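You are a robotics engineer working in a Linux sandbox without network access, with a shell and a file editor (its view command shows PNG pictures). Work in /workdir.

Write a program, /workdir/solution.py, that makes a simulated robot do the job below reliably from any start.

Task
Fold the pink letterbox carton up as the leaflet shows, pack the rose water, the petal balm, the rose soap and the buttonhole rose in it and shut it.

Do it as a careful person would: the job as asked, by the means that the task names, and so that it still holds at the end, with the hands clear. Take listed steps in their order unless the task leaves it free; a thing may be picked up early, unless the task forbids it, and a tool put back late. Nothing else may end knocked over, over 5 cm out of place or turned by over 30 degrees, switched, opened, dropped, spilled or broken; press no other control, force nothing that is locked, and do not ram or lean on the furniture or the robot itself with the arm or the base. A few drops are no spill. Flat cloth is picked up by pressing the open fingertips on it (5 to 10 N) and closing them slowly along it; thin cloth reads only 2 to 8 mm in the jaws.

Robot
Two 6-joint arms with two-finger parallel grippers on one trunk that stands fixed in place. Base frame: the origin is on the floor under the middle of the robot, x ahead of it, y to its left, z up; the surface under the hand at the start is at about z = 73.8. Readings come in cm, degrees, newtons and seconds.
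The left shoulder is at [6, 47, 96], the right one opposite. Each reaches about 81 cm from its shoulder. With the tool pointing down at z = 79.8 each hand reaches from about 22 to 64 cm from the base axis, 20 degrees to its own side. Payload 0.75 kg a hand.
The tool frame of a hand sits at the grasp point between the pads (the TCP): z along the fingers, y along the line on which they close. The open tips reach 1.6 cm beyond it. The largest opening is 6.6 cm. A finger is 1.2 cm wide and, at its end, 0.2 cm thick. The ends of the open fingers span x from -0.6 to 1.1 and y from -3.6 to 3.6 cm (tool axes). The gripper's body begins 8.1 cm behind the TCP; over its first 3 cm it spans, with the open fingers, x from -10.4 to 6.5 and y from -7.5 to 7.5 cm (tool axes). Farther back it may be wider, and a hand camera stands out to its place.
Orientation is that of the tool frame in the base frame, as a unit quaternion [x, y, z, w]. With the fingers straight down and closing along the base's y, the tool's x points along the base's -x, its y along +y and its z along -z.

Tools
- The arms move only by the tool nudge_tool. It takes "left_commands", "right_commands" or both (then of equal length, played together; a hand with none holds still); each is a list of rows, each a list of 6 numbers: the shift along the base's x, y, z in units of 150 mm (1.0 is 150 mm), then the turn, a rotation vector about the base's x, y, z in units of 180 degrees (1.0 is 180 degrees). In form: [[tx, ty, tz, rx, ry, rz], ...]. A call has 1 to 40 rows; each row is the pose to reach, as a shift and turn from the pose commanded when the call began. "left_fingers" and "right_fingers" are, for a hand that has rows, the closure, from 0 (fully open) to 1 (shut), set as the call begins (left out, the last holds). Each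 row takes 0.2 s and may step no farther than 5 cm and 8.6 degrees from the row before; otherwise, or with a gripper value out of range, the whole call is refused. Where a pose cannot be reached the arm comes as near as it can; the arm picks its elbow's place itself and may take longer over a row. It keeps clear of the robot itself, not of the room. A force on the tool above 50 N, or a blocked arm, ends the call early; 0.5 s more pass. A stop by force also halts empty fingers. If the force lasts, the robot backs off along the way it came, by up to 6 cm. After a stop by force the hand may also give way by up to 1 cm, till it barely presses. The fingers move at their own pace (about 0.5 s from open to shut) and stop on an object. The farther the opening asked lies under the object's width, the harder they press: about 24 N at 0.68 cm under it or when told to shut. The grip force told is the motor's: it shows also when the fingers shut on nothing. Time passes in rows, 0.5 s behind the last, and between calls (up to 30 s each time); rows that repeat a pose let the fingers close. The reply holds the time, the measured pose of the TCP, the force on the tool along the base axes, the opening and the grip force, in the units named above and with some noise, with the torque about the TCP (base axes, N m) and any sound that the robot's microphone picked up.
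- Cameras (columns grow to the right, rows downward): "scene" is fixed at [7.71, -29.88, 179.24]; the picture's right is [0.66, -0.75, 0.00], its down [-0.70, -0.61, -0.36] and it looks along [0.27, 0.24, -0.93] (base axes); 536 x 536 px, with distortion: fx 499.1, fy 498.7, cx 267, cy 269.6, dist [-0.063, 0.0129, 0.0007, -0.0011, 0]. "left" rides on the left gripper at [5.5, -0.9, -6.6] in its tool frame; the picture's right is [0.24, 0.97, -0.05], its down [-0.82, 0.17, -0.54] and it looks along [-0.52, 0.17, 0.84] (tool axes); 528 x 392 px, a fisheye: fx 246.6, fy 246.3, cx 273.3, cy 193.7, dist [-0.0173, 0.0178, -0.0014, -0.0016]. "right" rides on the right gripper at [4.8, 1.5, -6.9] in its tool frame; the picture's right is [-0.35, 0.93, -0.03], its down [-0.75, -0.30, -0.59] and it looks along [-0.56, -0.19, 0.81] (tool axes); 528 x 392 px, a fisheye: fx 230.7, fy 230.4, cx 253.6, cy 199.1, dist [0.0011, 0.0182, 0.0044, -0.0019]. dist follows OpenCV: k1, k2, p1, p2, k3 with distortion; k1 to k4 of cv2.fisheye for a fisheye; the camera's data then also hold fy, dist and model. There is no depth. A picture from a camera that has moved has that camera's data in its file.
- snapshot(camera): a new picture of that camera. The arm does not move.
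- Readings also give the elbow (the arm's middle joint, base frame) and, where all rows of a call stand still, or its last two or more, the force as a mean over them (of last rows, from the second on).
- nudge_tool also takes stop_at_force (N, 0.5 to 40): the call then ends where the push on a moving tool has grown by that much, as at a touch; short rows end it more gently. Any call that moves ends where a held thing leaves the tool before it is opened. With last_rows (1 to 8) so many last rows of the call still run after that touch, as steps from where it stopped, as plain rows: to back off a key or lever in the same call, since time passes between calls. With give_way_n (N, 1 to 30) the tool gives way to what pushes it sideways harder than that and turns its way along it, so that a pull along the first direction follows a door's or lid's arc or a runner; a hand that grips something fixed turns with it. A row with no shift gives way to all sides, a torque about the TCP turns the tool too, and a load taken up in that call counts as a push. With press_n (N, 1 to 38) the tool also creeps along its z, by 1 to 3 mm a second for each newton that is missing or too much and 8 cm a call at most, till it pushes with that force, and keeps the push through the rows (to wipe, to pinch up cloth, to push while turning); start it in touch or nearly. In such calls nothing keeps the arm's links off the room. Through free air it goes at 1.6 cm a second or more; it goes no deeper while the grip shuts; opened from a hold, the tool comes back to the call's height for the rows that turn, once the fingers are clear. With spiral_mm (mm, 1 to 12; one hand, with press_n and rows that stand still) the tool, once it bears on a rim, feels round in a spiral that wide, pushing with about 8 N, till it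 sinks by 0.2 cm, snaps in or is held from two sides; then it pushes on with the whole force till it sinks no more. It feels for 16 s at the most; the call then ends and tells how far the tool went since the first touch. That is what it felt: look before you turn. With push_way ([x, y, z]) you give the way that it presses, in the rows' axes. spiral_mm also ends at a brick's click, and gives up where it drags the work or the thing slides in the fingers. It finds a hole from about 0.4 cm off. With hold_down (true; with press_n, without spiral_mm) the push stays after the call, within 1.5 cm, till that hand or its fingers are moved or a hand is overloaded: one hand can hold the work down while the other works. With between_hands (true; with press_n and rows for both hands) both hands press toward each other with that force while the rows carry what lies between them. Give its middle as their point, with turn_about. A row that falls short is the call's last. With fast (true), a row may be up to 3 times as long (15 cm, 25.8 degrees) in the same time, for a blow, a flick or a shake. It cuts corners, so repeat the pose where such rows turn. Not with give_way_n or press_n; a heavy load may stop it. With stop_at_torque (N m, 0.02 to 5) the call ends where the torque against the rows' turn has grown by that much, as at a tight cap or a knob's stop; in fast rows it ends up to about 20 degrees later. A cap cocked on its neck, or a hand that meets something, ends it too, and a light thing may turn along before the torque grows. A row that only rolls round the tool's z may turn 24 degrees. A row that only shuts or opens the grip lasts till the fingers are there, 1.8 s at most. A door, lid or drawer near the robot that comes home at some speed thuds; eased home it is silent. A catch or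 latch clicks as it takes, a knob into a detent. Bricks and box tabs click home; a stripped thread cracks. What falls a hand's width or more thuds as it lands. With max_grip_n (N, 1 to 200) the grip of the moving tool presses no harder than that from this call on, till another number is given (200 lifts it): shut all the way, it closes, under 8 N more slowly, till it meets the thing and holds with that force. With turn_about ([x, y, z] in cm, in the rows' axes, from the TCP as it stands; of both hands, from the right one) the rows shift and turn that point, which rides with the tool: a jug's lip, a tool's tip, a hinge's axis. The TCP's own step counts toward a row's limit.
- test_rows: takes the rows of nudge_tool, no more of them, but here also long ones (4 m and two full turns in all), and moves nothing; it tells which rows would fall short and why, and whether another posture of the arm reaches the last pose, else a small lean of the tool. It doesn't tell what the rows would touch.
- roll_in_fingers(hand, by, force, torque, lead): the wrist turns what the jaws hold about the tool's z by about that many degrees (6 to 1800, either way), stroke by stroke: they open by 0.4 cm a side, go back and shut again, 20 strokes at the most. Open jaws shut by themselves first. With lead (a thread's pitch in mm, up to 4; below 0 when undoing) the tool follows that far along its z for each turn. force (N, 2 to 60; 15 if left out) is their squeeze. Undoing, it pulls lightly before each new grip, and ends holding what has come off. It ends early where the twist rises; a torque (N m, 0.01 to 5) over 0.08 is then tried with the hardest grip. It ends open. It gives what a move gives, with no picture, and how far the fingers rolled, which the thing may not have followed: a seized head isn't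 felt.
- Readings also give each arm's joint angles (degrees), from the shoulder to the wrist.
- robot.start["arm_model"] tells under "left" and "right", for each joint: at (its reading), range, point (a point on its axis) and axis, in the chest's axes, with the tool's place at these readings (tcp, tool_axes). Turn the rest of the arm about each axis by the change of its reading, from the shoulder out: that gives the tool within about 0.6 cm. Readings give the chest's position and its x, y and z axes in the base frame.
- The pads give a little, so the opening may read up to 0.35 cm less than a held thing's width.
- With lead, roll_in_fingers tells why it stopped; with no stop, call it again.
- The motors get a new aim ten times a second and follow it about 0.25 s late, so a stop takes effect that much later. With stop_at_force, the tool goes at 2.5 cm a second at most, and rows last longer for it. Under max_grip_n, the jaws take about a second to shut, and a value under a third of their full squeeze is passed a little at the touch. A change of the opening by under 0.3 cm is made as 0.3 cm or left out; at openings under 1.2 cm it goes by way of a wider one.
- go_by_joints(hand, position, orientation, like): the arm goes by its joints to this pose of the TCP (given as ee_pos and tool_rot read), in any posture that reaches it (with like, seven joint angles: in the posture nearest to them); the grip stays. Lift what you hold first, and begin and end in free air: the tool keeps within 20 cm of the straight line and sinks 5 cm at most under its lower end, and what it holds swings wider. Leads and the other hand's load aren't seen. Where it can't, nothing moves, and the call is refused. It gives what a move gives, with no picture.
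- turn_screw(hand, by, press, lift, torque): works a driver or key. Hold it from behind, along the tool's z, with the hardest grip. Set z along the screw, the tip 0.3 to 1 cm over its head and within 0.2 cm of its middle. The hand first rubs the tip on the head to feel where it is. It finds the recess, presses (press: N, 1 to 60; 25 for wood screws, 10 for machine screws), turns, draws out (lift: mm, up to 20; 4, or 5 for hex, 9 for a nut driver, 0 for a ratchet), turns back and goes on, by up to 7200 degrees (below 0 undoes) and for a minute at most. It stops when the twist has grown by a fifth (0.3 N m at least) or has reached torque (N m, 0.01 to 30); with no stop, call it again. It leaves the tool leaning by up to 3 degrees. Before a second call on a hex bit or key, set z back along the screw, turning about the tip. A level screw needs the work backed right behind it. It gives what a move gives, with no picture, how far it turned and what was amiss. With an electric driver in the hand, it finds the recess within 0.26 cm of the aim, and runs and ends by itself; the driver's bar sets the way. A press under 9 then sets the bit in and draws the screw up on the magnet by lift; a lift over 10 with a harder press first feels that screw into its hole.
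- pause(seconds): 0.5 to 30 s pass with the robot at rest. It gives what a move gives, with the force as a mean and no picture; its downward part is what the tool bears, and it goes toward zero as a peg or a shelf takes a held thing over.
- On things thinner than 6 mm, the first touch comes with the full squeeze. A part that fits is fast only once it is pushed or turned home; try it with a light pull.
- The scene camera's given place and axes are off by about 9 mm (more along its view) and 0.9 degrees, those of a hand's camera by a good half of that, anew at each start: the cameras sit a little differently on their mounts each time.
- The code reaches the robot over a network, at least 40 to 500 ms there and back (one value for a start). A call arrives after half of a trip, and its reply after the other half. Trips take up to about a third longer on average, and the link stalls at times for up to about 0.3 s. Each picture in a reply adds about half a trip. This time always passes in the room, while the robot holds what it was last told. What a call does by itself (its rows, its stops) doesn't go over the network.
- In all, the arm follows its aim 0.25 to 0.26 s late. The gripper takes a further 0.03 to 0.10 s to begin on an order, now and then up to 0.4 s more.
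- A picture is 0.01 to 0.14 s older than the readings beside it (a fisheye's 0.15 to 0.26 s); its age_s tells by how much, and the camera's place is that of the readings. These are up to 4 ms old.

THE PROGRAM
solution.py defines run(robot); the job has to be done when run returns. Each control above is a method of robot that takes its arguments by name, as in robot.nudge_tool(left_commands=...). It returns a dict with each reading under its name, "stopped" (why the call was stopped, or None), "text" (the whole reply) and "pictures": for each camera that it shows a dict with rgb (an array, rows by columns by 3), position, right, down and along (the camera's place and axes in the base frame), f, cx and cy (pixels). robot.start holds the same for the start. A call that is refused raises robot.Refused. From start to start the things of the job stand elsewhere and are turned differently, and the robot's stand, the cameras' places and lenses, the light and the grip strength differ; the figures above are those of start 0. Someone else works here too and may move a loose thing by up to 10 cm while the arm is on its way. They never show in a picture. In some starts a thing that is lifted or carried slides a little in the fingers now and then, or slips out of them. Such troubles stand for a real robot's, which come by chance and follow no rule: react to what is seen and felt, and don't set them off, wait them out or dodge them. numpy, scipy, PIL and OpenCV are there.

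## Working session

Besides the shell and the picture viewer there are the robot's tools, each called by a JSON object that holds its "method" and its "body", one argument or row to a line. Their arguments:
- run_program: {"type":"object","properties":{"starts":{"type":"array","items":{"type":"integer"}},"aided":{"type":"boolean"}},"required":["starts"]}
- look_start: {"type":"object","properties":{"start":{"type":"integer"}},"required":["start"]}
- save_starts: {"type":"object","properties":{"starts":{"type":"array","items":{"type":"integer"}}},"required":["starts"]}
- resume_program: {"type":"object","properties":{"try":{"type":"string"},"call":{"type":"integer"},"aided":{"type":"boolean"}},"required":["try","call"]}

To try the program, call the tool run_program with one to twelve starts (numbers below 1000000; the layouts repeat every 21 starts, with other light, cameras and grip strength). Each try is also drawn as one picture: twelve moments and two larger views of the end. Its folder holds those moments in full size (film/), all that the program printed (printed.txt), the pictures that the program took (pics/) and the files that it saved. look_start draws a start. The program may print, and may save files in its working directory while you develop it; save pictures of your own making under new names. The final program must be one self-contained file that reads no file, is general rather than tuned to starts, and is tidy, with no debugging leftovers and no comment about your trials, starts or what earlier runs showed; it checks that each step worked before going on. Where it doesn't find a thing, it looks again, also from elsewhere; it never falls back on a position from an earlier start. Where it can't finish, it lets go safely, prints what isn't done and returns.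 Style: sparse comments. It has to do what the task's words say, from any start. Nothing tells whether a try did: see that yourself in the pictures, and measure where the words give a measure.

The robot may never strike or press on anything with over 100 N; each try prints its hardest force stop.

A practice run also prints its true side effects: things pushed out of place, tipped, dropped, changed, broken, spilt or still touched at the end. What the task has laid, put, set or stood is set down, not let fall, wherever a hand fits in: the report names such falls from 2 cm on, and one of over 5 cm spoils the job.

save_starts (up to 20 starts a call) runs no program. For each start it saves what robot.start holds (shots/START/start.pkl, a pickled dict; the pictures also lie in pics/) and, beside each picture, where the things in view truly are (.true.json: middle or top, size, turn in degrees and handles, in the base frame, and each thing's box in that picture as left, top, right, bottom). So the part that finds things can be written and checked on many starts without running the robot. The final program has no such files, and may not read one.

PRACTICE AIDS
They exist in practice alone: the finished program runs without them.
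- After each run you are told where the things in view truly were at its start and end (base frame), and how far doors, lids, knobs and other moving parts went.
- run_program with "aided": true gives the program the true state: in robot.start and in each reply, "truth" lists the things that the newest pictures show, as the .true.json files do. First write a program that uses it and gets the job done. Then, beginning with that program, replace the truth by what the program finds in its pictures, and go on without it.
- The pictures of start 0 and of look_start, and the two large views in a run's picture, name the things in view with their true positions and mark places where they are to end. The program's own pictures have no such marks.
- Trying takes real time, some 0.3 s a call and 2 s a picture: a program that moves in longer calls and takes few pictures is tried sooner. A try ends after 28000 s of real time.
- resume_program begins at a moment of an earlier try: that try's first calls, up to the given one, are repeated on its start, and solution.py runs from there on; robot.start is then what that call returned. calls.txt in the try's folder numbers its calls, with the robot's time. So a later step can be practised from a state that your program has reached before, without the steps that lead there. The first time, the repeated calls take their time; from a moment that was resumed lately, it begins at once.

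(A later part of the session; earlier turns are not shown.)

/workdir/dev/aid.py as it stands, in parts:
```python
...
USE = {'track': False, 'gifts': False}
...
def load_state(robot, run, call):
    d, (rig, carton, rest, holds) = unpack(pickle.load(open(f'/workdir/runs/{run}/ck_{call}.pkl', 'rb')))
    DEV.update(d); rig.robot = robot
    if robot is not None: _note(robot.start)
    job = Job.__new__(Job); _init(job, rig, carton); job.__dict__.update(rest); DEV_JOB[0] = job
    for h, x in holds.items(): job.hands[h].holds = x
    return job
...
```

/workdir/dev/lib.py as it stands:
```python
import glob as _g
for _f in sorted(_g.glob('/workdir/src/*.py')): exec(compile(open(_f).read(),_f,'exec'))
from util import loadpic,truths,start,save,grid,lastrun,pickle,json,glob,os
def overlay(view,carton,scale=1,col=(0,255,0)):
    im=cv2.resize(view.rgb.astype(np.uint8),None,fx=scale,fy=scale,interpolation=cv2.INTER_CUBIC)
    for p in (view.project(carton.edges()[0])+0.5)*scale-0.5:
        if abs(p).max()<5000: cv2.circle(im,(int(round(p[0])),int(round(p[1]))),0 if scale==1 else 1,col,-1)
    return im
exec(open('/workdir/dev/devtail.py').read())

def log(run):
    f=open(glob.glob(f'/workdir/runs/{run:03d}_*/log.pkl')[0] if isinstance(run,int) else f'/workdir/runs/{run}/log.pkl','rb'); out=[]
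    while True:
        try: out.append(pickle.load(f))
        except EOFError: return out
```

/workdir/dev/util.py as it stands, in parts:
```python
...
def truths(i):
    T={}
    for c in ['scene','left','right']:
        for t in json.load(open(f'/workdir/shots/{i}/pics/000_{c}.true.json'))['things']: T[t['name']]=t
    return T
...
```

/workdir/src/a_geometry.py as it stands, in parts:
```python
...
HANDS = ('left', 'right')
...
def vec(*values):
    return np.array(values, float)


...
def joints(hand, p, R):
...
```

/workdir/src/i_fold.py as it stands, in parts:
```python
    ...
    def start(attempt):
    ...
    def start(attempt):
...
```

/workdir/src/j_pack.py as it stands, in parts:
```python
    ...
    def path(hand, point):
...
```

{"method": "run_program", "body": {
  "starts": [0,8,1],
  "aided": true
}}

```text
start 0: the program crashed; ended at 240 s after 155 calls; force stops 0; side effects: none; picture: runs/074_start0/film.png
truly, at the start (base frame, cm): pink letterbox carton middle [32.7, -0.8, 73.9], turned 143.0 degrees; rose water middle [26.4, -57.4, 75.0], turned -42.0 degrees; pink letterbox carton inside top [32.6, -0.9, 74.1], turned 143.0 degrees; petal balm middle [57.7, 19.9, 75.0], turned 92.0 degrees; rose soap middle [45.4, 25.6, 74.9], turned -136.0 degrees; buttonhole rose middle [46.5, -42.0, 76.5], turned -131.0 degrees; pink letterbox carton left back ear middle [36.5, -17.1, 73.9], turned to 0.0 degrees (shut 90.0, open 0.0); pink letterbox carton left lid wing middle [29.3, -25.0, 73.9], turned to 0.0 degrees (shut 90.0, open 0.0); pink letterbox carton left side middle [43.0, -8.5, 73.9], turned to 0.0 degrees (shut 90.0, open 0.0); pink letterbox carton back wall middle [26.2, -9.5, 73.9], turned to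 -0.0 degrees (shut 90.0, open 0.0); pink letterbox carton right side middle [22.4, 6.9, 73.9], turned to 0.0 degrees (shut 90.0, open 0.0); pink letterbox carton right front ear middle [28.9, 15.5, 73.9], turned to -0.0 degrees (shut 90.0, open 0.0); pink letterbox carton lid middle [20.0, -17.7, 73.9], turned to -0.0 degrees (shut 90.0, open 0.0); pink letterbox carton front wall middle [39.2, 7.9, 73.9], turned to -0.0 degrees (shut 90.0, open 0.0); pink letterbox carton wall top middle [41.0, 10.3, 73.9], turned to -0.0 degrees (shut 90.0, open 0.0); pink letterbox carton inner wall middle [42.7, 12.6, 73.9], turned to -0.0 degrees (shut 90.0, open 0.0)
truly, at the end (base frame, cm): pink letterbox carton middle [32.7, -0.8, 73.9], turned 143.0 degrees; rose water middle [26.4, -57.4, 75.0], turned -42.0 degrees; pink letterbox carton inside top [32.6, -0.9, 74.1], turned 143.0 degrees; petal balm middle [58.0, 19.1, 75.0], turned 98.0 degrees; rose soap middle [52.2, 29.7, 74.9], turned -137.0 degrees; buttonhole rose middle [46.5, -42.0, 76.5], turned -131.0 degrees; pink letterbox carton inner wall middle [42.7, 12.6, 73.9], turned to -0.0 degrees (shut 90.0, open 0.0); pink letterbox carton wall top middle [41.0, 10.3, 73.9], turned to -0.0 degrees (shut 90.0, open 0.0); pink letterbox carton left front ear middle [49.4, 0.1, 73.9], turned to -0.0 degrees (shut 90.0, open 0.0); pink letterbox carton front wall middle [39.2, 7.9, 73.9], turned to -0.0 degrees (shut 90.0, open 0.0); pink letterbox carton right front ear middle [28.9, 15.5, 73.9], turned to -0.0 degrees (shut 90.0, open 0.0); pink letterbox carton left side middle [43.0, -8.5, 73.9], turned to 0.0 degrees (shut 90.0, open 0.0); pink letterbox carton right side middle [22.4, 6.9, 73.9], turned to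 0.0 degrees (shut 90.0, open 0.0); leaflet middle [72.0, -22.0, 87.1], turned -100.0 degrees; pink letterbox carton left back ear middle [36.5, -17.1, 73.9], turned to 0.0 degrees (shut 90.0, open 0.0); pink letterbox carton back wall middle [26.2, -9.5, 73.9], turned to -0.0 degrees (shut 90.0, open 0.0)
truly, parts that move: pink letterbox carton left back ear turns from 90 (shut) to 0 (open) degrees: 0 at the start, 0 to 0 on the way, 0 at the end; pink letterbox carton left lid wing turns from 90 (shut) to 0 (open) degrees: 0 at the start, 0 to 0 on the way, 0 at the end; pink letterbox carton left side turns from 90 (shut) to 0 (open) degrees: 0 at the start, 0 to 0 on the way, 0 at the end; pink letterbox carton back wall turns from 90 (shut) to 0 (open) degrees: -0 at the start, -0 to -0 on the way, -0 at the end; pink letterbox carton right side turns from 90 (shut) to 0 (open) degrees: 0 at the start, 0 to 0 on the way, 0 at the end; pink letterbox carton right front ear turns from 90 (shut) to 0 (open) degrees: -0 at the start, -0 to -0 on the way, -0 at the end; pink letterbox carton lid turns from 90 (shut) to 0 (open) degrees: -0 at the start, -0 to -0 on the way, -0 at the end; pink letterbox carton front wall turns from 90 (shut) to 0 (open) degrees: -0 at the start, -0 to -0 on the way, -0 at the end
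  -0.24 -0.64 -0.09  0.05 -0.04]
[-0.03  0.61  0.2   0.11 -0.66 -0.32 -0.16 -0.17  0.13  0.    0.89  0.86 -0.1  -0.56 -0.01]
[2.2 1.5 1.6 1.5 1.1 1.9 1.4 0.8 1.6 1.8 1.  2.8 2.8]
  LIMIT 33 right reach 40.8 lo [ 50.  17. 107. -17.   8. -46.] hi [ 61.  20. 112.  64.  18.  85.]
[-0.78 -0.84 -0.42 -0.31]
[ 0.97 -0.07  0.02 -2.49  0.56 -1.92  0.08  0.08 -0.05 -0.2  -0.24 -0.64 -0.09  0.05 -0.05]
[-0.3   0.27  0.37  0.31 -0.87 -0.87 -0.07 -0.08  0.05 -0.14  0.81  0.88 -0.17 -0.11 -0.02]
[2.2 1.5 1.6 1.5 1.1 1.9 1.4 0.8 1.6 1.8 2.1 4.6 4.3 3.6 1.5 3. ]
[-0.83 -0.85 -0.46 -0.36]
[ 0.93 -0.07  0.01 -2.49  0.56 -1.92  0.07  0.1  -0.08 -0.2  -0.24 -0.64 -0.09  0.05 -0.05]
[-0.32  0.32  0.3   0.37 -0.86 -0.92 -0.06 -0.09  0.08 -0.08  0.79  0.91 -0.12 -0.06 -0.02]
[2.2 1.5 1.6 1.5 1.1 1.9 1.4 0.8 1.6 1.8 2.7 4.9 4.  4.  1.4 3.6 1.2 2.  2.2 2. ]
78s make room [48] c32.7,-0.8 y143  
  [50]  soap at [45.4 25.6] -136 
  [59]  balm at [57.7 19.9] 92 
make room: the jaws shut to 4.43 cm
121s make room [74] c32.7,-0.8 y143  
  [76]  balm at [57.7 19.7] 93 
make room: the jaws shut to 4.43 cm
145s make room [91] c32.7,-0.8 y143  
  [93]  balm at [57.7 19.5] 94 
make room: the jaws shut to 4.43 cm
170s make room [108] c32.7,-0.8 y143  
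  [110]  balm at [57.8 19.1] 95 
make room: the jaws shut to 4.43 cm
195s make room [125] c32.7,-0.8 y143  
  [128]  balm at [57.8 18.9] 96 
make room: the jaws shut to 4.43 cm
220s make room [143] c32.7,-0.8 y143  
  [145]  balm at [58.1 19.2] 97 
make room: the jaws shut to 4.43 cm
Traceback (most recent call last):
  File "solution.py", line 1483, in run
    slide(job, 0)
    ~~~~~^^^^^^^^
  File "solution.py", line 1188, in slide
    make_room(job, stage)
    ~~~~~~~~~^^^^^^^^^^^^
  File "solution.py", line 1160, in make_room
    job.until('make room', in_the_way, lambda name: carry(job, name, free_spot(job, name, stage), 8.5))
    ~~~~~~~~~^^^^^^^^^^^^^^^^^^^^^^^^^^^^^^^^^^^^^^^^^^^^^^^^^^^^^^^^^^^^^^^^^^^^^^^^^^^^^^^^^^^^^^^^^^
  File "solution.py", line 1478, in _devuntil
    DEV['what'] = what; _until(self, what, *a, **k); save_state(what); DEV['what'] = ''
                        ~~~~~~^^^^^^^^^^^^^^^^^^^^^
  File "solution.py", line 807, in until
    raise Failed(f'could not {what}')
<run_path>.Failed: could not make room

start 8: the program ran to its end; ended at 216 s after 96 calls; force stops 0; side effects: giftbox is still touched; picture: runs/074_start8/film.png
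truly, at the start (base frame, cm): pink letterbox carton middle [44.7, -16.4, 75.0], turned 42.0 degrees; rose water middle [30.3, -37.9, 76.1], turned -108.0 degrees; pink letterbox carton inside top [44.6, -16.2, 75.1], turned 42.0 degrees; petal balm middle [71.2, 18.6, 76.1], turned -24.0 degrees; rose soap middle [54.5, 38.4, 76.0], turned 159.0 degrees; buttonhole rose middle [41.5, -48.6, 77.4], turned -125.0 degrees; pink letterbox carton left front ear middle [42.4, -32.9, 75.0], turned to -0.0 degrees (shut 90.0, open 0.0); pink letterbox carton left side middle [35.2, -24.9, 75.0], turned to 0.0 degrees (shut 90.0, open 0.0); pink letterbox carton lid middle [30.6, -0.7, 75.0], turned to -0.0 degrees (shut 90.0, open 0.0); pink letterbox carton lid flap middle [24.0, 6.7, 75.0], turned to -0.0 degrees (shut 90.0, open 0.0); pink letterbox carton front wall middle [52.0, -24.4, 75.0], turned to -0.0 degrees (shut 90.0, open 0.0); pink letterbox carton right lid wing middle [39.1, 7.5, 75.0], turned to 0.0 degrees (shut 90.0, open 0.0); pink letterbox carton wall top middle [54.0, -26.6, 75.0], turned to -0.0 degrees (shut 90.0, open 0.0); pink letterbox carton left back ear middle [28.0, -16.9, 75.0], turned to 0.0 degrees (shut 90.0, open 0.0); pink letterbox carton left lid wing middle [21.6, -8.3, 75.0], turned to 0.0 degrees (shut 90.0, open 0.0); pink letterbox carton inner wall middle [55.9, -28.8, 75.0], turned to -0.0 degrees (shut 90.0, open 0.0)
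truly, at the end (base frame, cm): pink letterbox carton middle [43.5, -7.3, 75.0], turned -1.0 degrees; rose water middle [30.3, -37.9, 76.1], turned -108.0 degrees; pink letterbox carton inside top [43.5, -7.2, 75.1], turned -1.0 degrees; petal balm middle [71.2, 18.6, 76.1], turned -24.0 degrees; rose soap middle [54.5, 38.4, 76.0], turned 159.0 degrees; buttonhole rose middle [41.5, -48.6, 77.4], turned -125.0 degrees; pink letterbox carton back wall middle [43.7, 3.5, 75.0], turned to 0.0 degrees (shut 90.0, open 0.0); pink letterbox carton right front ear middle [54.1, -18.2, 77.6], turned to -4.2 degrees (shut 90.0, open 0.0); pink letterbox carton right back ear middle [54.5, 3.3, 77.5], turned to -6.8 degrees (shut 90.0, open 0.0); pink letterbox carton right side middle [54.0, -7.5, 77.6], turned to 83.1 degrees (shut 90.0, open 0.0); pink letterbox carton left back ear middle [30.9, 3.6, 75.0], turned to 1.2 degrees (shut 90.0, open 0.0); pink letterbox carton lid middle [43.8, 13.8, 75.0], turned to -0.0 degrees (shut 90.0, open 0.0); pink letterbox carton left side middle [30.7, -7.2, 75.0], turned to 0.0 degrees (shut 90.0, open 0.0); pink letterbox carton front wall middle [43.4, -18.2, 75.0], turned to -0.0 degrees (shut 90.0, open 0.0); pink letterbox carton wall top middle [43.4, -21.1, 75.0], turned to 0.0 degrees (shut 90.0, open 0.0); pink letterbox carton left lid wing middle [32.1, 14.3, 75.0], turned to 0.0 degrees (shut 90.0, open 0.0)
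truly, parts that move: pink letterbox carton left front ear turns from 90 (shut) to 0 (open) degrees: -0 at the start, -0 to -0 on the way, 0 at the end; pink letterbox carton left side turns from 90 (shut) to 0 (open) degrees: 0 at the start, 0 to 0 on the way, 0 at the end; pink letterbox carton lid turns from 90 (shut) to 0 (open) degrees: -0 at the start, -0 to -0 on the way, -0 at the end; pink letterbox carton lid flap turns from 90 (shut) to 0 (open) degrees: -0 at the start, -0 to 0.1 on the way, 0.1 at the end; pink letterbox carton front wall turns from 90 (shut) to 0 (open) degrees: -0 at the start, -0 to -0 on the way, -0 at the end; pink letterbox carton right lid wing turns from 90 (shut) to 0 (open) degrees: 0 at the start, 0 to 0 on the way, 0 at the end; pink letterbox carton wall top turns from 90 (shut) to 0 (open) degrees: -0 at the start, -0 to -0 on the way, 0 at the end; pink letterbox carton left back ear turns from 90 (shut) to 0 (open) degrees: 0 at the start, 0 to 1.2 on the way, 1.2 at the end
[-1.03  2.85  1.21  2.02]
[-0.02  0.03  0.02 -0.69  0.39  0.59  0.01 -0.02 -0.01 -0.05 -0.01  0.03  0.02  0.02  0.02]
[0. 0. 0. 0. 0. 0. 0. 0. 0. 0. 0. 0. 0. 0. 0.]
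[0.]
[-0.59  2.64  0.27  1.9 ]
[-0.05  0.11  0.19 -0.54  0.16  0.7   0.   -0.01 -0.   -0.3   0.3   0.89  0.21  0.01  0.02]
[0. 0. 0. 0. 0. 0. 0. 0. 0. 0. 0. 0. 0. 0. 0.]
[0.5 5.1 3.5]
[-0.59  2.54  0.62  1.97]
[-0.04 -0.34  0.06 -0.81  0.39  0.67  0.   -0.01 -0.   -0.45  0.23  1.04 -0.18  0.38  0.02]
[0. 0. 0. 0. 0. 0. 0. 0. 0. 0. 0. 0. 0. 0. 0.]
[1.1 3.1 6.9 1.3 1.9 2. ]
[-0.55  2.45  0.5   1.92]
[-0.03 -0.07 -0.25 -0.82  0.43  0.79  0.   -0.01 -0.   -0.44  0.24  1.08 -0.09  0.32  0.02]
[0. 0. 0. 0. 0. 0. 0. 0. 0. 0. 0. 0. 0. 0. 0.]
[1.1 3.  6.7 2.1 2.3 2.3 0.8 2.9 3.  1.8]
[-0.29  2.64  0.54  2.12]
[ 0.17 -0.08 -0.23 -0.82  0.44  0.79  0.05  0.04  0.03 -0.44  0.24  1.08 -0.09  0.32  0.02]
[-0.08 -0.04  0.01  0.63 -1.45  3.1  -0.04 -0.06 -0.03  0.23 -0.08  0.06 -0.   -0.08  0.06]
[1.  3.  6.7 2.1 2.3 2.3 0.8 2.9 3.  1.8 0.1]
[-0.23  2.77  0.56  2.09]
[ 0.15 -0.09 -0.23 -0.82  0.44  0.8   0.13  0.17  0.04 -0.44  0.24  1.08 -0.08  0.32  0.02]
[ 0.13 -0.13  0.16  0.67 -1.32  3.33 -0.12 -0.19 -0.04 -0.17 -0.07  0.07  0.07 -0.32  0.06]
[1.  3.  6.6 2.1 2.3 2.3 0.8 2.9 2.9 1.8 0.3 1.  0.8]
  LIMIT 31 right reach 40.2 lo [ 47.  13. 108. -47.   9. 111.] hi [ 54.  17. 120. -39.  46. 144.]
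  LIMIT 33 right reach 39.4 lo [ 34.  16. 110. -29.   6. -47.] hi [ 51.  21. 119.  61.  19.  93.]
[-0.24  2.8   0.56  2.04]
[ 0.11 -0.09 -0.23 -0.82  0.44  0.8   0.17  0.24  0.04 -0.44  0.24  1.07 -0.08  0.32  0.02]
[ 0.3  -0.11 -0.17  0.75 -1.03  3.47 -0.17 -0.26 -0.04 -0.19 -0.1   0.2   0.16 -0.3   0.06]
[1.  3.1 6.6 2.1 2.3 2.3 0.9 2.9 2.9 1.8 1.2 1.4 0.9 1.1 1.2 1.1]
[-0.17  2.84  0.5   2.08]
[ 0.14 -0.08 -0.24 -0.82  0.44  0.8   0.19  0.26 -0.01 -0.44  0.24  1.08 -0.08  0.32  0.02]
[ 0.31  0.12 -0.36  0.71 -1.02  3.48 -0.19 -0.28  0.01 -0.19 -0.11  0.24  0.1  -0.31  0.06]
[1.  3.1 6.6 2.1 2.3 2.3 0.9 2.9 2.9 1.8 1.1 1.7 1.  1.1 1.  1.5 0.8 1.1 1.3 1.7]
91s make room [48] c44.7,-16.4 y42  
114s slide the cart [56] c43.6,-7.9 y11  
128s slide the cart [63] c43.8,-7.0 y3  
142s slide the cart [70] c43.8,-6.9 y1  
184s lift a side [85] c43.7,-7.3 y0 fe+=41 side+=27 
215s stand a side u [96] c43.5,-7.3 y-1 be+=-7 fe+=-4 side+=83

start 1: the program crashed; ended at 81 s after 47 calls; force stops 0; side effects: none; picture: runs/074_start1/film.png
truly, at the start (base frame, cm): pink letterbox carton middle [42.7, 27.4, 74.7], turned 154.0 degrees; rose water middle [31.5, 52.7, 75.8], turned 176.0 degrees; pink letterbox carton inside top [42.6, 27.3, 74.9], turned 154.0 degrees; petal balm middle [36.4, -21.4, 75.9], turned 84.0 degrees; rose soap middle [39.7, 62.1, 75.7], turned -145.0 degrees; buttonhole rose middle [59.8, -15.8, 76.8], turned -38.0 degrees; pink letterbox carton lid flap middle [29.0, -0.4, 74.7], turned to 0.0 degrees (shut 90.0, open 0.0); pink letterbox carton lid middle [33.4, 8.5, 74.7], turned to 0.0 degrees (shut 90.0, open 0.0); pink letterbox carton right lid wing middle [22.7, 13.3, 74.7], turned to 0.0 degrees (shut 90.0,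 open 0.0); pink letterbox carton left lid wing middle [43.8, 3.0, 74.7], turned to 0.0 degrees (shut 90.0, open 0.0); pink letterbox carton back wall middle [37.9, 17.7, 74.7], turned to -0.0 degrees (shut 90.0, open 0.0); pink letterbox carton right front ear middle [35.9, 42.7, 74.7], turned to -0.0 degrees (shut 90.0, open 0.0); pink letterbox carton right back ear middle [26.4, 23.4, 74.7], turned to 0.0 degrees (shut 90.0, open 0.0); pink letterbox carton right side middle [31.1, 33.1, 74.7], turned to 0.0 degrees (shut 90.0, open 0.0); pink letterbox carton front wall middle [47.4, 37.2, 74.7], turned to -0.0 degrees (shut 90.0, open 0.0); pink letterbox carton wall top middle [48.7, 39.8, 74.7], turned to -0.0 degrees (shut 90.0, open 0.0)
truly, at the end (base frame, cm): pink letterbox carton middle [42.7, 27.4, 74.7], turned 154.0 degrees; rose water middle [31.5, 52.7, 75.8], turned 176.0 degrees; pink letterbox carton inside top [42.6, 27.3, 74.9], turned 154.0 degrees; petal balm middle [36.4, -21.4, 75.9], turned 84.0 degrees; rose soap middle [39.7, 62.1, 75.7], turned -145.0 degrees; buttonhole rose middle [59.8, -15.8, 76.8], turned -38.0 degrees; pink letterbox carton right front ear middle [35.9, 42.7, 74.7], turned to -0.0 degrees (shut 90.0, open 0.0); pink letterbox carton right side middle [31.1, 33.1, 74.7], turned to 0.0 degrees (shut 90.0, open 0.0); pink letterbox carton front wall middle [47.4, 37.2, 74.7], turned to -0.0 degrees (shut 90.0, open 0.0); pink letterbox carton wall top middle [48.7, 39.8, 74.7], turned to -0.0 degrees (shut 90.0, open 0.0); pink letterbox carton inner wall middle [50.0, 42.5, 74.7], turned to -0.0 degrees (shut 90.0, open 0.0); pink letterbox carton right back ear middle [26.4, 23.4, 74.7], turned to 0.0 degrees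 (shut 90.0, open 0.0); pink letterbox carton back wall middle [37.9, 17.7, 74.7], turned to -0.0 degrees (shut 90.0, open 0.0); pink letterbox carton left front ear middle [58.9, 31.5, 74.7], turned to -0.0 degrees (shut 90.0, open 0.0); pink letterbox carton left side middle [54.2, 21.8, 74.7], turned to 0.0 degrees (shut 90.0, open 0.0); pink letterbox carton right lid wing middle [22.7, 13.3, 74.7], turned to 0.0 degrees (shut 90.0, open 0.0)
truly, parts that move: pink letterbox carton lid flap turns from 90 (shut) to 0 (open) degrees: 0 at the start, 0 to 0 on the way, 0 at the end; pink letterbox carton lid turns from 90 (shut) to 0 (open) degrees: 0 at the start, 0 to 0 on the way, 0 at the end; pink letterbox carton right lid wing turns from 90 (shut) to 0 (open) degrees: 0 at the start, 0 to 0 on the way, 0 at the end; pink letterbox carton left lid wing turns from 90 (shut) to 0 (open) degrees: 0 at the start, 0 to 0 on the way, 0 at the end; pink letterbox carton back wall turns from 90 (shut) to 0 (open) degrees: -0 at the start, -0 to -0 on the way, -0 at the end; pink letterbox carton right front ear turns from 90 (shut) to 0 (open) degrees: -0 at the start, -0 to -0 on the way, -0 at the end; pink letterbox carton right back ear turns from 90 (shut) to 0 (open) degrees: 0 at the start, 0 to 0 on the way, 0 at the end; pink letterbox carton right side turns from 90 (shut) to 0 (open) degrees: 0 at the start, 0 to 0 on the way, 0 at the end
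9  2.3  8.   5.8  3.3  5.2  1.3  1.6  1.2]
[ 0.13 -1.05  0.41 -0.26]
[-0.09  0.31  0.   -3.36  0.14  0.74  0.03  0.4   0.03  0.    0.22  0.22 -0.09 -0.16  0.02]
[ 0.16  0.33  0.24 -1.6   0.55 -3.07 -0.03 -0.38 -0.03  0.65 -0.02 -0.61  0.13 -0.42 -0.06]
[13.9  5.4  2.8  2.2  1.9  2.3  8.   5.8  3.3  5.2  1.4  1.7  1.5  0.9  1.6  2.7]
[ 0.11 -1.1   0.47 -0.26]
[-0.09  0.3   0.   -3.36  0.15  0.74  0.01  0.35  0.08  0.    0.22  0.21 -0.09 -0.16  0.02]
[ 0.13  0.2   0.27 -1.53  0.72 -3.14 -0.01 -0.33 -0.08  0.68 -0.04 -0.65  0.12 -0.42 -0.06]
[13.9  5.3  2.8  2.2  1.9  2.3  8.   5.8  3.3  5.2  1.   2.2  1.9  1.   1.4  3.4  6.7  3.7  3.4  1.2]
  !! 47 {'left hand out of reach, approached as far as the arm can': 'row 1 (row 1: joint 6 at its end (1 is at the shoulder); short by 1.2 cm and 1.0 degrees)'}
  WHY 47 joint 6 at its end (1 is at the shoulder)
Traceback (most recent call last):
  File "solution.py", line 1483, in run
    slide(job, 0)
    ~~~~~^^^^^^^^
  File "solution.py", line 1188, in slide
    make_room(job, stage)
    ~~~~~~~~~^^^^^^^^^^^^
  File "solution.py", line 1160, in make_room
    job.until('make room', in_the_way, lambda name: carry(job, name, free_spot(job, name, stage), 8.5))
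    ~~~~~~~~~^^^^^^^^^^^^^^^^^^^^^^^^^^^^^^^^^^^^^^^^^^^^^^^^^^^^^^^^^^^^^^^^^^^^^^^^^^^^^^^^^^^^^^^^^^
  File "solution.py", line 1478, in _devuntil
    DEV['what'] = what; _until(self, what, *a, **k); save_state(what); DEV['what'] = ''
                        ~~~~~~^^^^^^^^^^^^^^^^^^^^^
  File "solution.py", line 798, in until
    names = remaining()
  File "solution.py", line 1156, in in_the_way
    job.look_around()
    ~~~~~~~~~~~~~~~^^
  File "solution.py", line 774, in look_around
    hand.park()
    ~~~~~~~~~^^
  File "solution.py", line 727, in park
    self.travel(self.job.fixed(*parked(self.name)), height=18, step=4, jaws=OPEN)
    ~~~~~~~~~~~^^^^^^^^^^^^^^^^^^^^^^^^^^^^^^^^^^^^^^^^^^^^^^^^^^^^^^^^^^^^^^^^^^
  File "solution.py", line 688, in travel
    self.move(*[self.job.fixed(*pose) for pose in route], *path, step=step, **options)
    ~~~~~~~~~^^^^^^^^^^^^^^^^^^^^^^^^^^^^^^^^^^^^^^^^^^^^^^^^^^^^^^^^^^^^^^^^^^^^^^^^^
  File "solution.py", line 683, in move
    raise Missed(why)
<run_path>.Missed: joint 6 at its end (1 is at the shoulder)
```

```bash
cd /workdir; for s in 0 8 1; do ls -l --time-style=full-iso runs/074_start$s | awk '{print $7,$5,$9}' | tr '\n' ';'; echo; done; cat runs/074_start1/printed.txt | head -40; python3 - <<'E'
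import sys; sys.path.insert(0,'dev')
from util import *
for n in ('rose water','rose soap','petal balm','buttonhole rose'):
    S=np.array([truths(i)[n]['size'] for i in range(21)]); print(n,S.min(0),S.max(0),S.mean(0), sorted(set(truths(i)[n]['tilt'] for i in range(21))))
print(truths(0)['petal balm'])
E
```

```text
  ;00:00:00.000000000 3331 calls.txt;21:11:30.847477707 3460584 ck_45.pkl;21:13:40.478841083 4096 film;00:00:00.000000000 1166598 film.png;21:13:28.063226256 641907 log.pkl;21:13:17.986840134 17008184 looks.pkl;21:13:17.970061397 4096 pics;21:13:28.066840560 3589 printed.txt;21:10:29.362605039 70841 solution.py;
  ;00:00:00.000000000 1975 calls.txt;21:11:35.339873140 3460472 ck_45.pkl;21:11:37.241089610 3460885 ck_48.pkl;21:12:33.692364457 3460754 ck_70.pkl;21:13:21.862946721 3460385 ck_85.pkl;21:14:00.006846474 3460408 ck_96.pkl;21:14:18.834842701 4096 film;00:00:00.000000000 1029079 film.png;21:13:57.278841792 343438 log.pkl;21:13:59.998841906 12640466 looks.pkl;21:13:59.988250270 4096 pics;21:14:00.002841907 2309 printed.txt;21:10:29.195316880 70841 solution.py;
  ;00:00:00.000000000 933 calls.txt;21:11:31.336110446 3459728 ck_46.pkl;21:11:36.466835852 4096 film;00:00:00.000000000 1121751 film.png;21:11:31.929486181 157975 log.pkl;21:11:27.155349006 4096 pics;21:11:31.930835661 5029 printed.txt;21:10:29.015888321 70841 solution.py;
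[ 0.1  -1.54  0.78  0.27]
[ 0.01 -0.03 -0.03 -2.41 -1.17 -0.35 -0.    0.01 -0.    0.02  0.03  0.01  0.06 -0.03 -0.01]
[0. 0. 0. 0. 0. 0. 0. 0. 0. 0. 0. 0. 0. 0. 0.]
[0.1]
[ 0.2  -1.6   0.25 -1.08]
[ 0.02  0.31 -0.02 -3.27 -1.09  1.4  -0.    0.01 -0.   -0.09  0.42  0.38 -0.37 -0.47  0.04]
[0. 0. 0. 0. 0. 0. 0. 0. 0. 0. 0. 0. 0. 0. 0.]
[0.6 1.3 0.4]
  LIMIT 10 left reach 34.9 lo [ -49.    2.  121.   45.    7. -160.] hi [ -40.    9.  136.   86.   43. -149.]
  LIMIT 12 left reach 33.4 lo [ -45.    5.  124. -108.    2. -162.] hi [-26.  12. 134. 149.  18. 152.]
  !! 12 {'left hand out of reach, approached as far as the arm can': 'row 3 (row 3: joint 6 at its end (1 is at the shoulder); short by 0.7 cm and 6.0 degrees)'}
  WHY 12 joint 6 at its end (1 is at the shoulder)
  LIMIT 14 left reach 28.8 lo [ -42.    3.  134. -135.    4.   82.] hi [-30.   7. 139. -68.  32. 130.]
  !! 14 {'left hand out of reach, approached as far as the arm can': 'row 1 (row 1: joint 6 at its end (1 is at the shoulder); short by 1.1 cm and 4.0 degrees)'}
  WHY 14 joint 6 at its end (1 is at the shoulder)
[ 0.06 -1.56  0.34 -1.18]
[ 0.02  0.09  0.09 -3.37 -0.95  1.55 -0.    0.01 -0.   -0.1   0.46  0.34 -0.42 -0.42  0.04]
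[0. 0. 0. 0. 0. 0. 0. 0. 0. 0. 0. 0. 0. 0. 0.]
[0.3 2.  0.4 0.9 1.7 1.5]
  LIMIT 16 left reach 32.0 lo [ -41.    3.  127. -107.    4.   55.] hi [-17.   8. 136. -46.  32. 163.]
  !! 21 {'left hand out of reach, approached as far as the arm can': 'row 4 (row 4: joint 4 at its end (1 is at the shoulder); short by 2.6 cm and 7.0 degrees)'}
  WHY 21 joint 4 at its end (1 is at the shoulder)
[ 0.15 -1.4   0.38 -0.1 ]
[-0.01  0.34 -0.04 -3.37  0.16  0.69 -0.    0.01 -0.    0.    0.22  0.23 -0.11 -0.17  0.02]
[0. 0. 0. 0. 0. 0. 0. 0. 0. 0. 0. 0. 0. 0. 0.]
[13.9  5.4  2.8  2.3  1.9  2.3  7.7  5.8  3.3  5.3]
  !! 25 {'left hand out of reach, approached as far as the arm can': 'row 3 (row 3: joint 6 at its end (1 is at the shoulder); short by 3.0 cm and 4.0 degrees)'}
  WHY 25 joint 6 at its end (1 is at the shoulder)
[ 0.23 -1.12  0.37 -0.  ]
[ 0.11  0.32 -0.02 -3.37  0.16  0.7   0.04  0.21 -0.01  0.    0.22  0.22 -0.11 -0.17  0.02]
[-0.01 -0.08  0.02 -1.62  0.97 -3.53 -0.04 -0.2   0.01  0.83 -0.11 -0.1   0.01 -0.07 -0.06]
[13.9  5.4  2.8  2.3  1.9  2.3  7.7  5.8  3.3  5.2  0.1]
[ 0.12 -1.07  0.41 -0.3 ]
[-0.13  0.31  0.01 -3.36  0.14  0.75  0.03  0.4   0.02  0.    0.22  0.22 -0.08 -0.16  0.02]
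[ 0.21  0.31  0.19 -1.68  0.69 -3.02 -0.03 -0.38 -0.03  0.67  0.01 -0.54  0.07 -0.37 -0.06]
[13.9  5.4  2.8  2.2  1.9  2.3  8.   5.8  3.3  5.2  1.3  1.6  1.2]
[ 0.13 -1.05  0.41 -0.26]
[-0.09  0.31  0.   -3.36  0.14  0.74  0.03  0.4   0.03  0.    0.22  0.22 -0.09 -0.16  0.02]
[ 0.16  0.33  0.24 -1.6   0.55 -3.07 -0.03 -0.38 -0.03  0.65 -0.02 -0.61  0.13 -0.42 -0.06]
[13.9  5.4  2.8  2.2  1.9  2.3  8.   5.8  3.3  5.2  1.4  1.7  1.5  0.9  1.6  2.7]
rose water [6.7 3.  2.4] [7.7 3.4 2.8] [7.19 3.19 2.57] [0]
rose soap [5.2 3.3 2. ] [6.1 3.9 2.4] [5.6  3.6  2.25] [0]
petal balm [4.7 4.7 2.2] [5.4 5.4 2.6] [4.92 4.92 2.46] [0]
buttonhole rose [ 3.6 10.6  3.9] [ 4.3 12.4  4.5] [ 3.95 11.49  4.21] [21, 22, 23, 24, 77, 78, 105, 131]
{'name': 'petal balm', 'centre': [57.7, 19.9, 75.0], 'size': [4.7, 4.7, 2.3], 'yaw': 92.0, 'tilt': 0, 'foot_top_z': [73.8, 76.1], 'box': [443, 128, 468, 156]}
```

```bash
cd /workdir
cd dev; python3 - <<'E'
from lib import *
L=log('074_start8')
for n,name,r,arms,T in L:
    if 49<=n<=70 and name!='snapshot':
        print(n,name,r['time_s'],[ (h[0],(a[2][0]-a[1][0]).round(2),r[h+'_ft_force']) for h,a in arms.items()], T.get('carton',{}).get('centre'),T.get('carton',{}).get('yaw'))
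print(start(0)['arm_model']['left'])
for n,name,r,arms,T in L[4:40:4]:
    for h in HANDS: print(h,r[h+'_joint angles'],joints(h,vec(*r[h+'_ee_pos']),Rotation.from_quat(r[h+'_tool_rot']).as_matrix()).round(1))
E
```

```text
49 nudge_tool 96.0 [('l', array([0.05, 0.01, 0.02]), [1.2, -2.1, 1.8]), ('r', array([-0.22, -0.11,  0.65]), [0.6, 1.2, -4.5])] [44.7, -16.4, 75.0] 42.0
50 nudge_tool 100.0 [('l', array([-0.02,  0.05, -0.14]), [1.2, -1.2, 3.0]), ('r', array([-0.1 , -0.11, -0.  ]), [1.2, 1.6, 2.0])] [44.7, -16.4, 75.0] 42.0
51 nudge_tool 108.8 [('l', array([-1.28, -0.57, -1.33]), [-13.9, 3.7, 15.3]), ('r', array([ 0.57, -1.03, -1.5 ]), [-5.2, -12.0, 13.5])] [43.6, -8.6, 75.0] 14.0
52 nudge_tool 111.7 [('l', array([ 0.16, -0.02, -0.03]), [5.3, -4.1, -5.5]), ('r', array([0.15, 0.07, 0.05]), [4.8, 3.6, -3.9])] [43.6, -7.9, 75.0] 11.0
53 nudge_tool 114.3 [('l', array([0.13, 0.08, 0.02]), [0.5, -0.1, -3.3]), ('r', array([0.05, 0.21, 0.39]), [8.6, 4.2, -1.1])] [43.6, -7.9, 75.0] 11.0
57 nudge_tool 117.7 [('l', array([-0.02, -0.05,  0.14]), [1.2, -0.8, 2.5]), ('r', array([0.08, 0.06, 0.36]), [7.1, 4.8, -1.1])] [43.6, -7.9, 75.0] 11.0
58 nudge_tool 119.9 [('l', array([-0.01, -0.04,  0.06]), [1.1, -1.1, 3.7]), ('r', array([-0.02, -0.05, -0.05]), [2.4, 1.4, 2.8])] [43.6, -7.9, 75.0] 11.0
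59 nudge_tool 125.5 [('l', array([ 0.37, -0.08,  0.1 ]), [8.3, -4.9, -4.6]), ('r', array([0.25, 0.21, 0.22]), [7.2, 7.1, -4.1])] [43.8, -7.0, 75.0] 3.0
60 nudge_tool 128.1 [('l', array([0.09, 0.05, 0.01]), [0.1, -0.2, -4.4]), ('r', array([0.07, 0.16, 0.33]), [9.2, 4.4, -1.4])] [43.8, -7.0, 75.0] 3.0
64 nudge_tool 131.3 [('l', array([-0.02,  0.01,  0.08]), [1.3, -0.7, 2.7]), ('r', array([0.  , 0.08, 0.32]), [7.7, 6.0, -1.3])] [43.8, -7.0, 75.0] 3.0
65 nudge_tool 133.5 [('l', array([-0.01, -0.  ,  0.01]), [1.1, -0.2, 3.8]), ('r', array([-0.11, -0.04, -0.09]), [1.9, 1.6, 2.3])] [43.8, -7.0, 75.0] 3.0
66 nudge_tool 139.2 [('l', array([ 0.15,  0.1 , -0.14]), [2.3, -1.8, -5.5]), ('r', array([-0.17, -0.12, -0.25]), [-0.7, -1.8, -4.8])] [43.8, -6.9, 75.0] 1.0
67 nudge_tool 141.8 [('l', array([ 0.06,  0.07, -0.06]), [-0.5, 0.5, -5.6]), ('r', array([0.19, 0.04, 0.42]), [8.4, 3.7, -1.7])] [43.8, -6.9, 75.0] 1.0
{'at': [60.35, 16.18, 0.01, 66.31, 0.01, 98.25, 60.22], 'range': [[-175.0, 175.0], [-104.0, 70.0], [0.0, 0.0], [2.0, 178.0], [-175.0, 175.0], [-105.0, 126.0], [-175.0, 175.0]], 'point': [[6.0, 47.0, -4.81], [6.0, 47.0, 0.0], [6.0, 47.0, 0.0], [12.96, 34.76, 27.15], [22.77, 17.53, 29.77], [27.68, 8.92, 31.07], [27.61, 9.03, 20.6]], 'axis': [[0.0, 0.0, -1.0], [0.8691, 0.4947, 0.0], [0.0, 0.0, 0.0], [0.8691, 0.4947, 0.0], [-0.4905, 0.8616, -0.1307], [0.8691, 0.4947, -0.0002], [0.0066, -0.0112, 0.9999]], 'slides': [False, False, False, False, False, False, False], 'tcp': [27.56, 9.14, 11.1], 'tool_axes': [[-1.0, 0.0015, 0.0058], [0.0015, 0.9999, 0.0112], [-0.0058, 0.0112, -0.9999]]}
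left [63.4, 51.9, 0.0, 50.0, -28.7, 67.7, 130.8] [ -63.4   51.7   50.2   28.7   67.6 -130.9]
right [4.9, -21.2, 0.0, 112.5, 0.0, 89.8, 4.8] [  4.9 -21.2 112.4  -0.   89.8   4.9]
left [51.3, 52.8, 0.0, 50.8, 24.5, 55.4, -128.7] [-51.3  52.8  50.8 -24.5  55.4 128.7]
right [4.9, -21.2, 0.0, 112.5, 0.0, 89.8, 4.8] [  4.9 -21.2 112.4  -0.   89.8   4.9]
left [5.1, -23.8, 0.0, 112.8, -0.8, 89.5, 5.4] [ -5.  -23.8 112.8   0.8  89.5  -5.5]
right [4.9, -21.2, 0.0, 112.5, 0.0, 89.8, 4.8] [  4.9 -21.2 112.4  -0.   89.8   4.9]
left [4.9, -23.8, 0.0, 112.7, -0.9, 89.6, 5.3] [ -4.9 -23.9 112.7   1.   89.5  -5.4]
right [53.6, 15.5, 0.0, 119.9, -41.7, 9.7, 113.1] [ 53.6  15.6 119.9 -42.1   9.8 113.6]
left [4.9, -23.8, 0.0, 112.7, -0.9, 89.6, 5.3] [ -4.8 -23.9 112.7   0.8  89.5  -5.3]
right [17.1, 22.6, 0.0, 97.5, 14.5, 68.8, -85.9] [ 17.1  22.6  97.6  14.5  68.7 -85.8]
left [57.1, 38.9, 0.0, 83.8, -1.0, 57.4, 58.1] [-57.1  38.9  83.7   1.   57.4 -58.1]
right [4.9, -23.5, 0.0, 112.3, -0.7, 91.0, 1.3] [  4.9 -23.5 112.4  -0.7  90.9   1.3]
left [33.5, 38.4, 0.0, 66.7, -1.0, 74.8, 33.8] [-33.4  38.4  66.8   1.   74.7 -33.9]
right [27.9, 20.6, 0.0, 96.6, 9.4, 59.2, 19.6] [27.9 20.6 96.6  9.4 59.1 19.7]
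left [33.5, 38.4, 0.0, 66.9, -0.9, 74.7, 33.8] [-33.5  38.4  66.9   0.9  74.6 -33.8]
right [27.9, 20.6, 0.0, 96.8, 9.4, 59.0, 19.3] [27.9 20.6 96.8  9.3 58.9 19.4]
left [33.5, 38.3, 0.0, 67.1, -0.9, 74.5, 33.6] [-33.5  38.3  67.2   0.9  74.4 -33.6]
right [27.6, 20.6, 0.0, 96.6, 9.5, 59.2, 19.0] [27.6 20.6 96.6  9.5 59.1 19.1]
```

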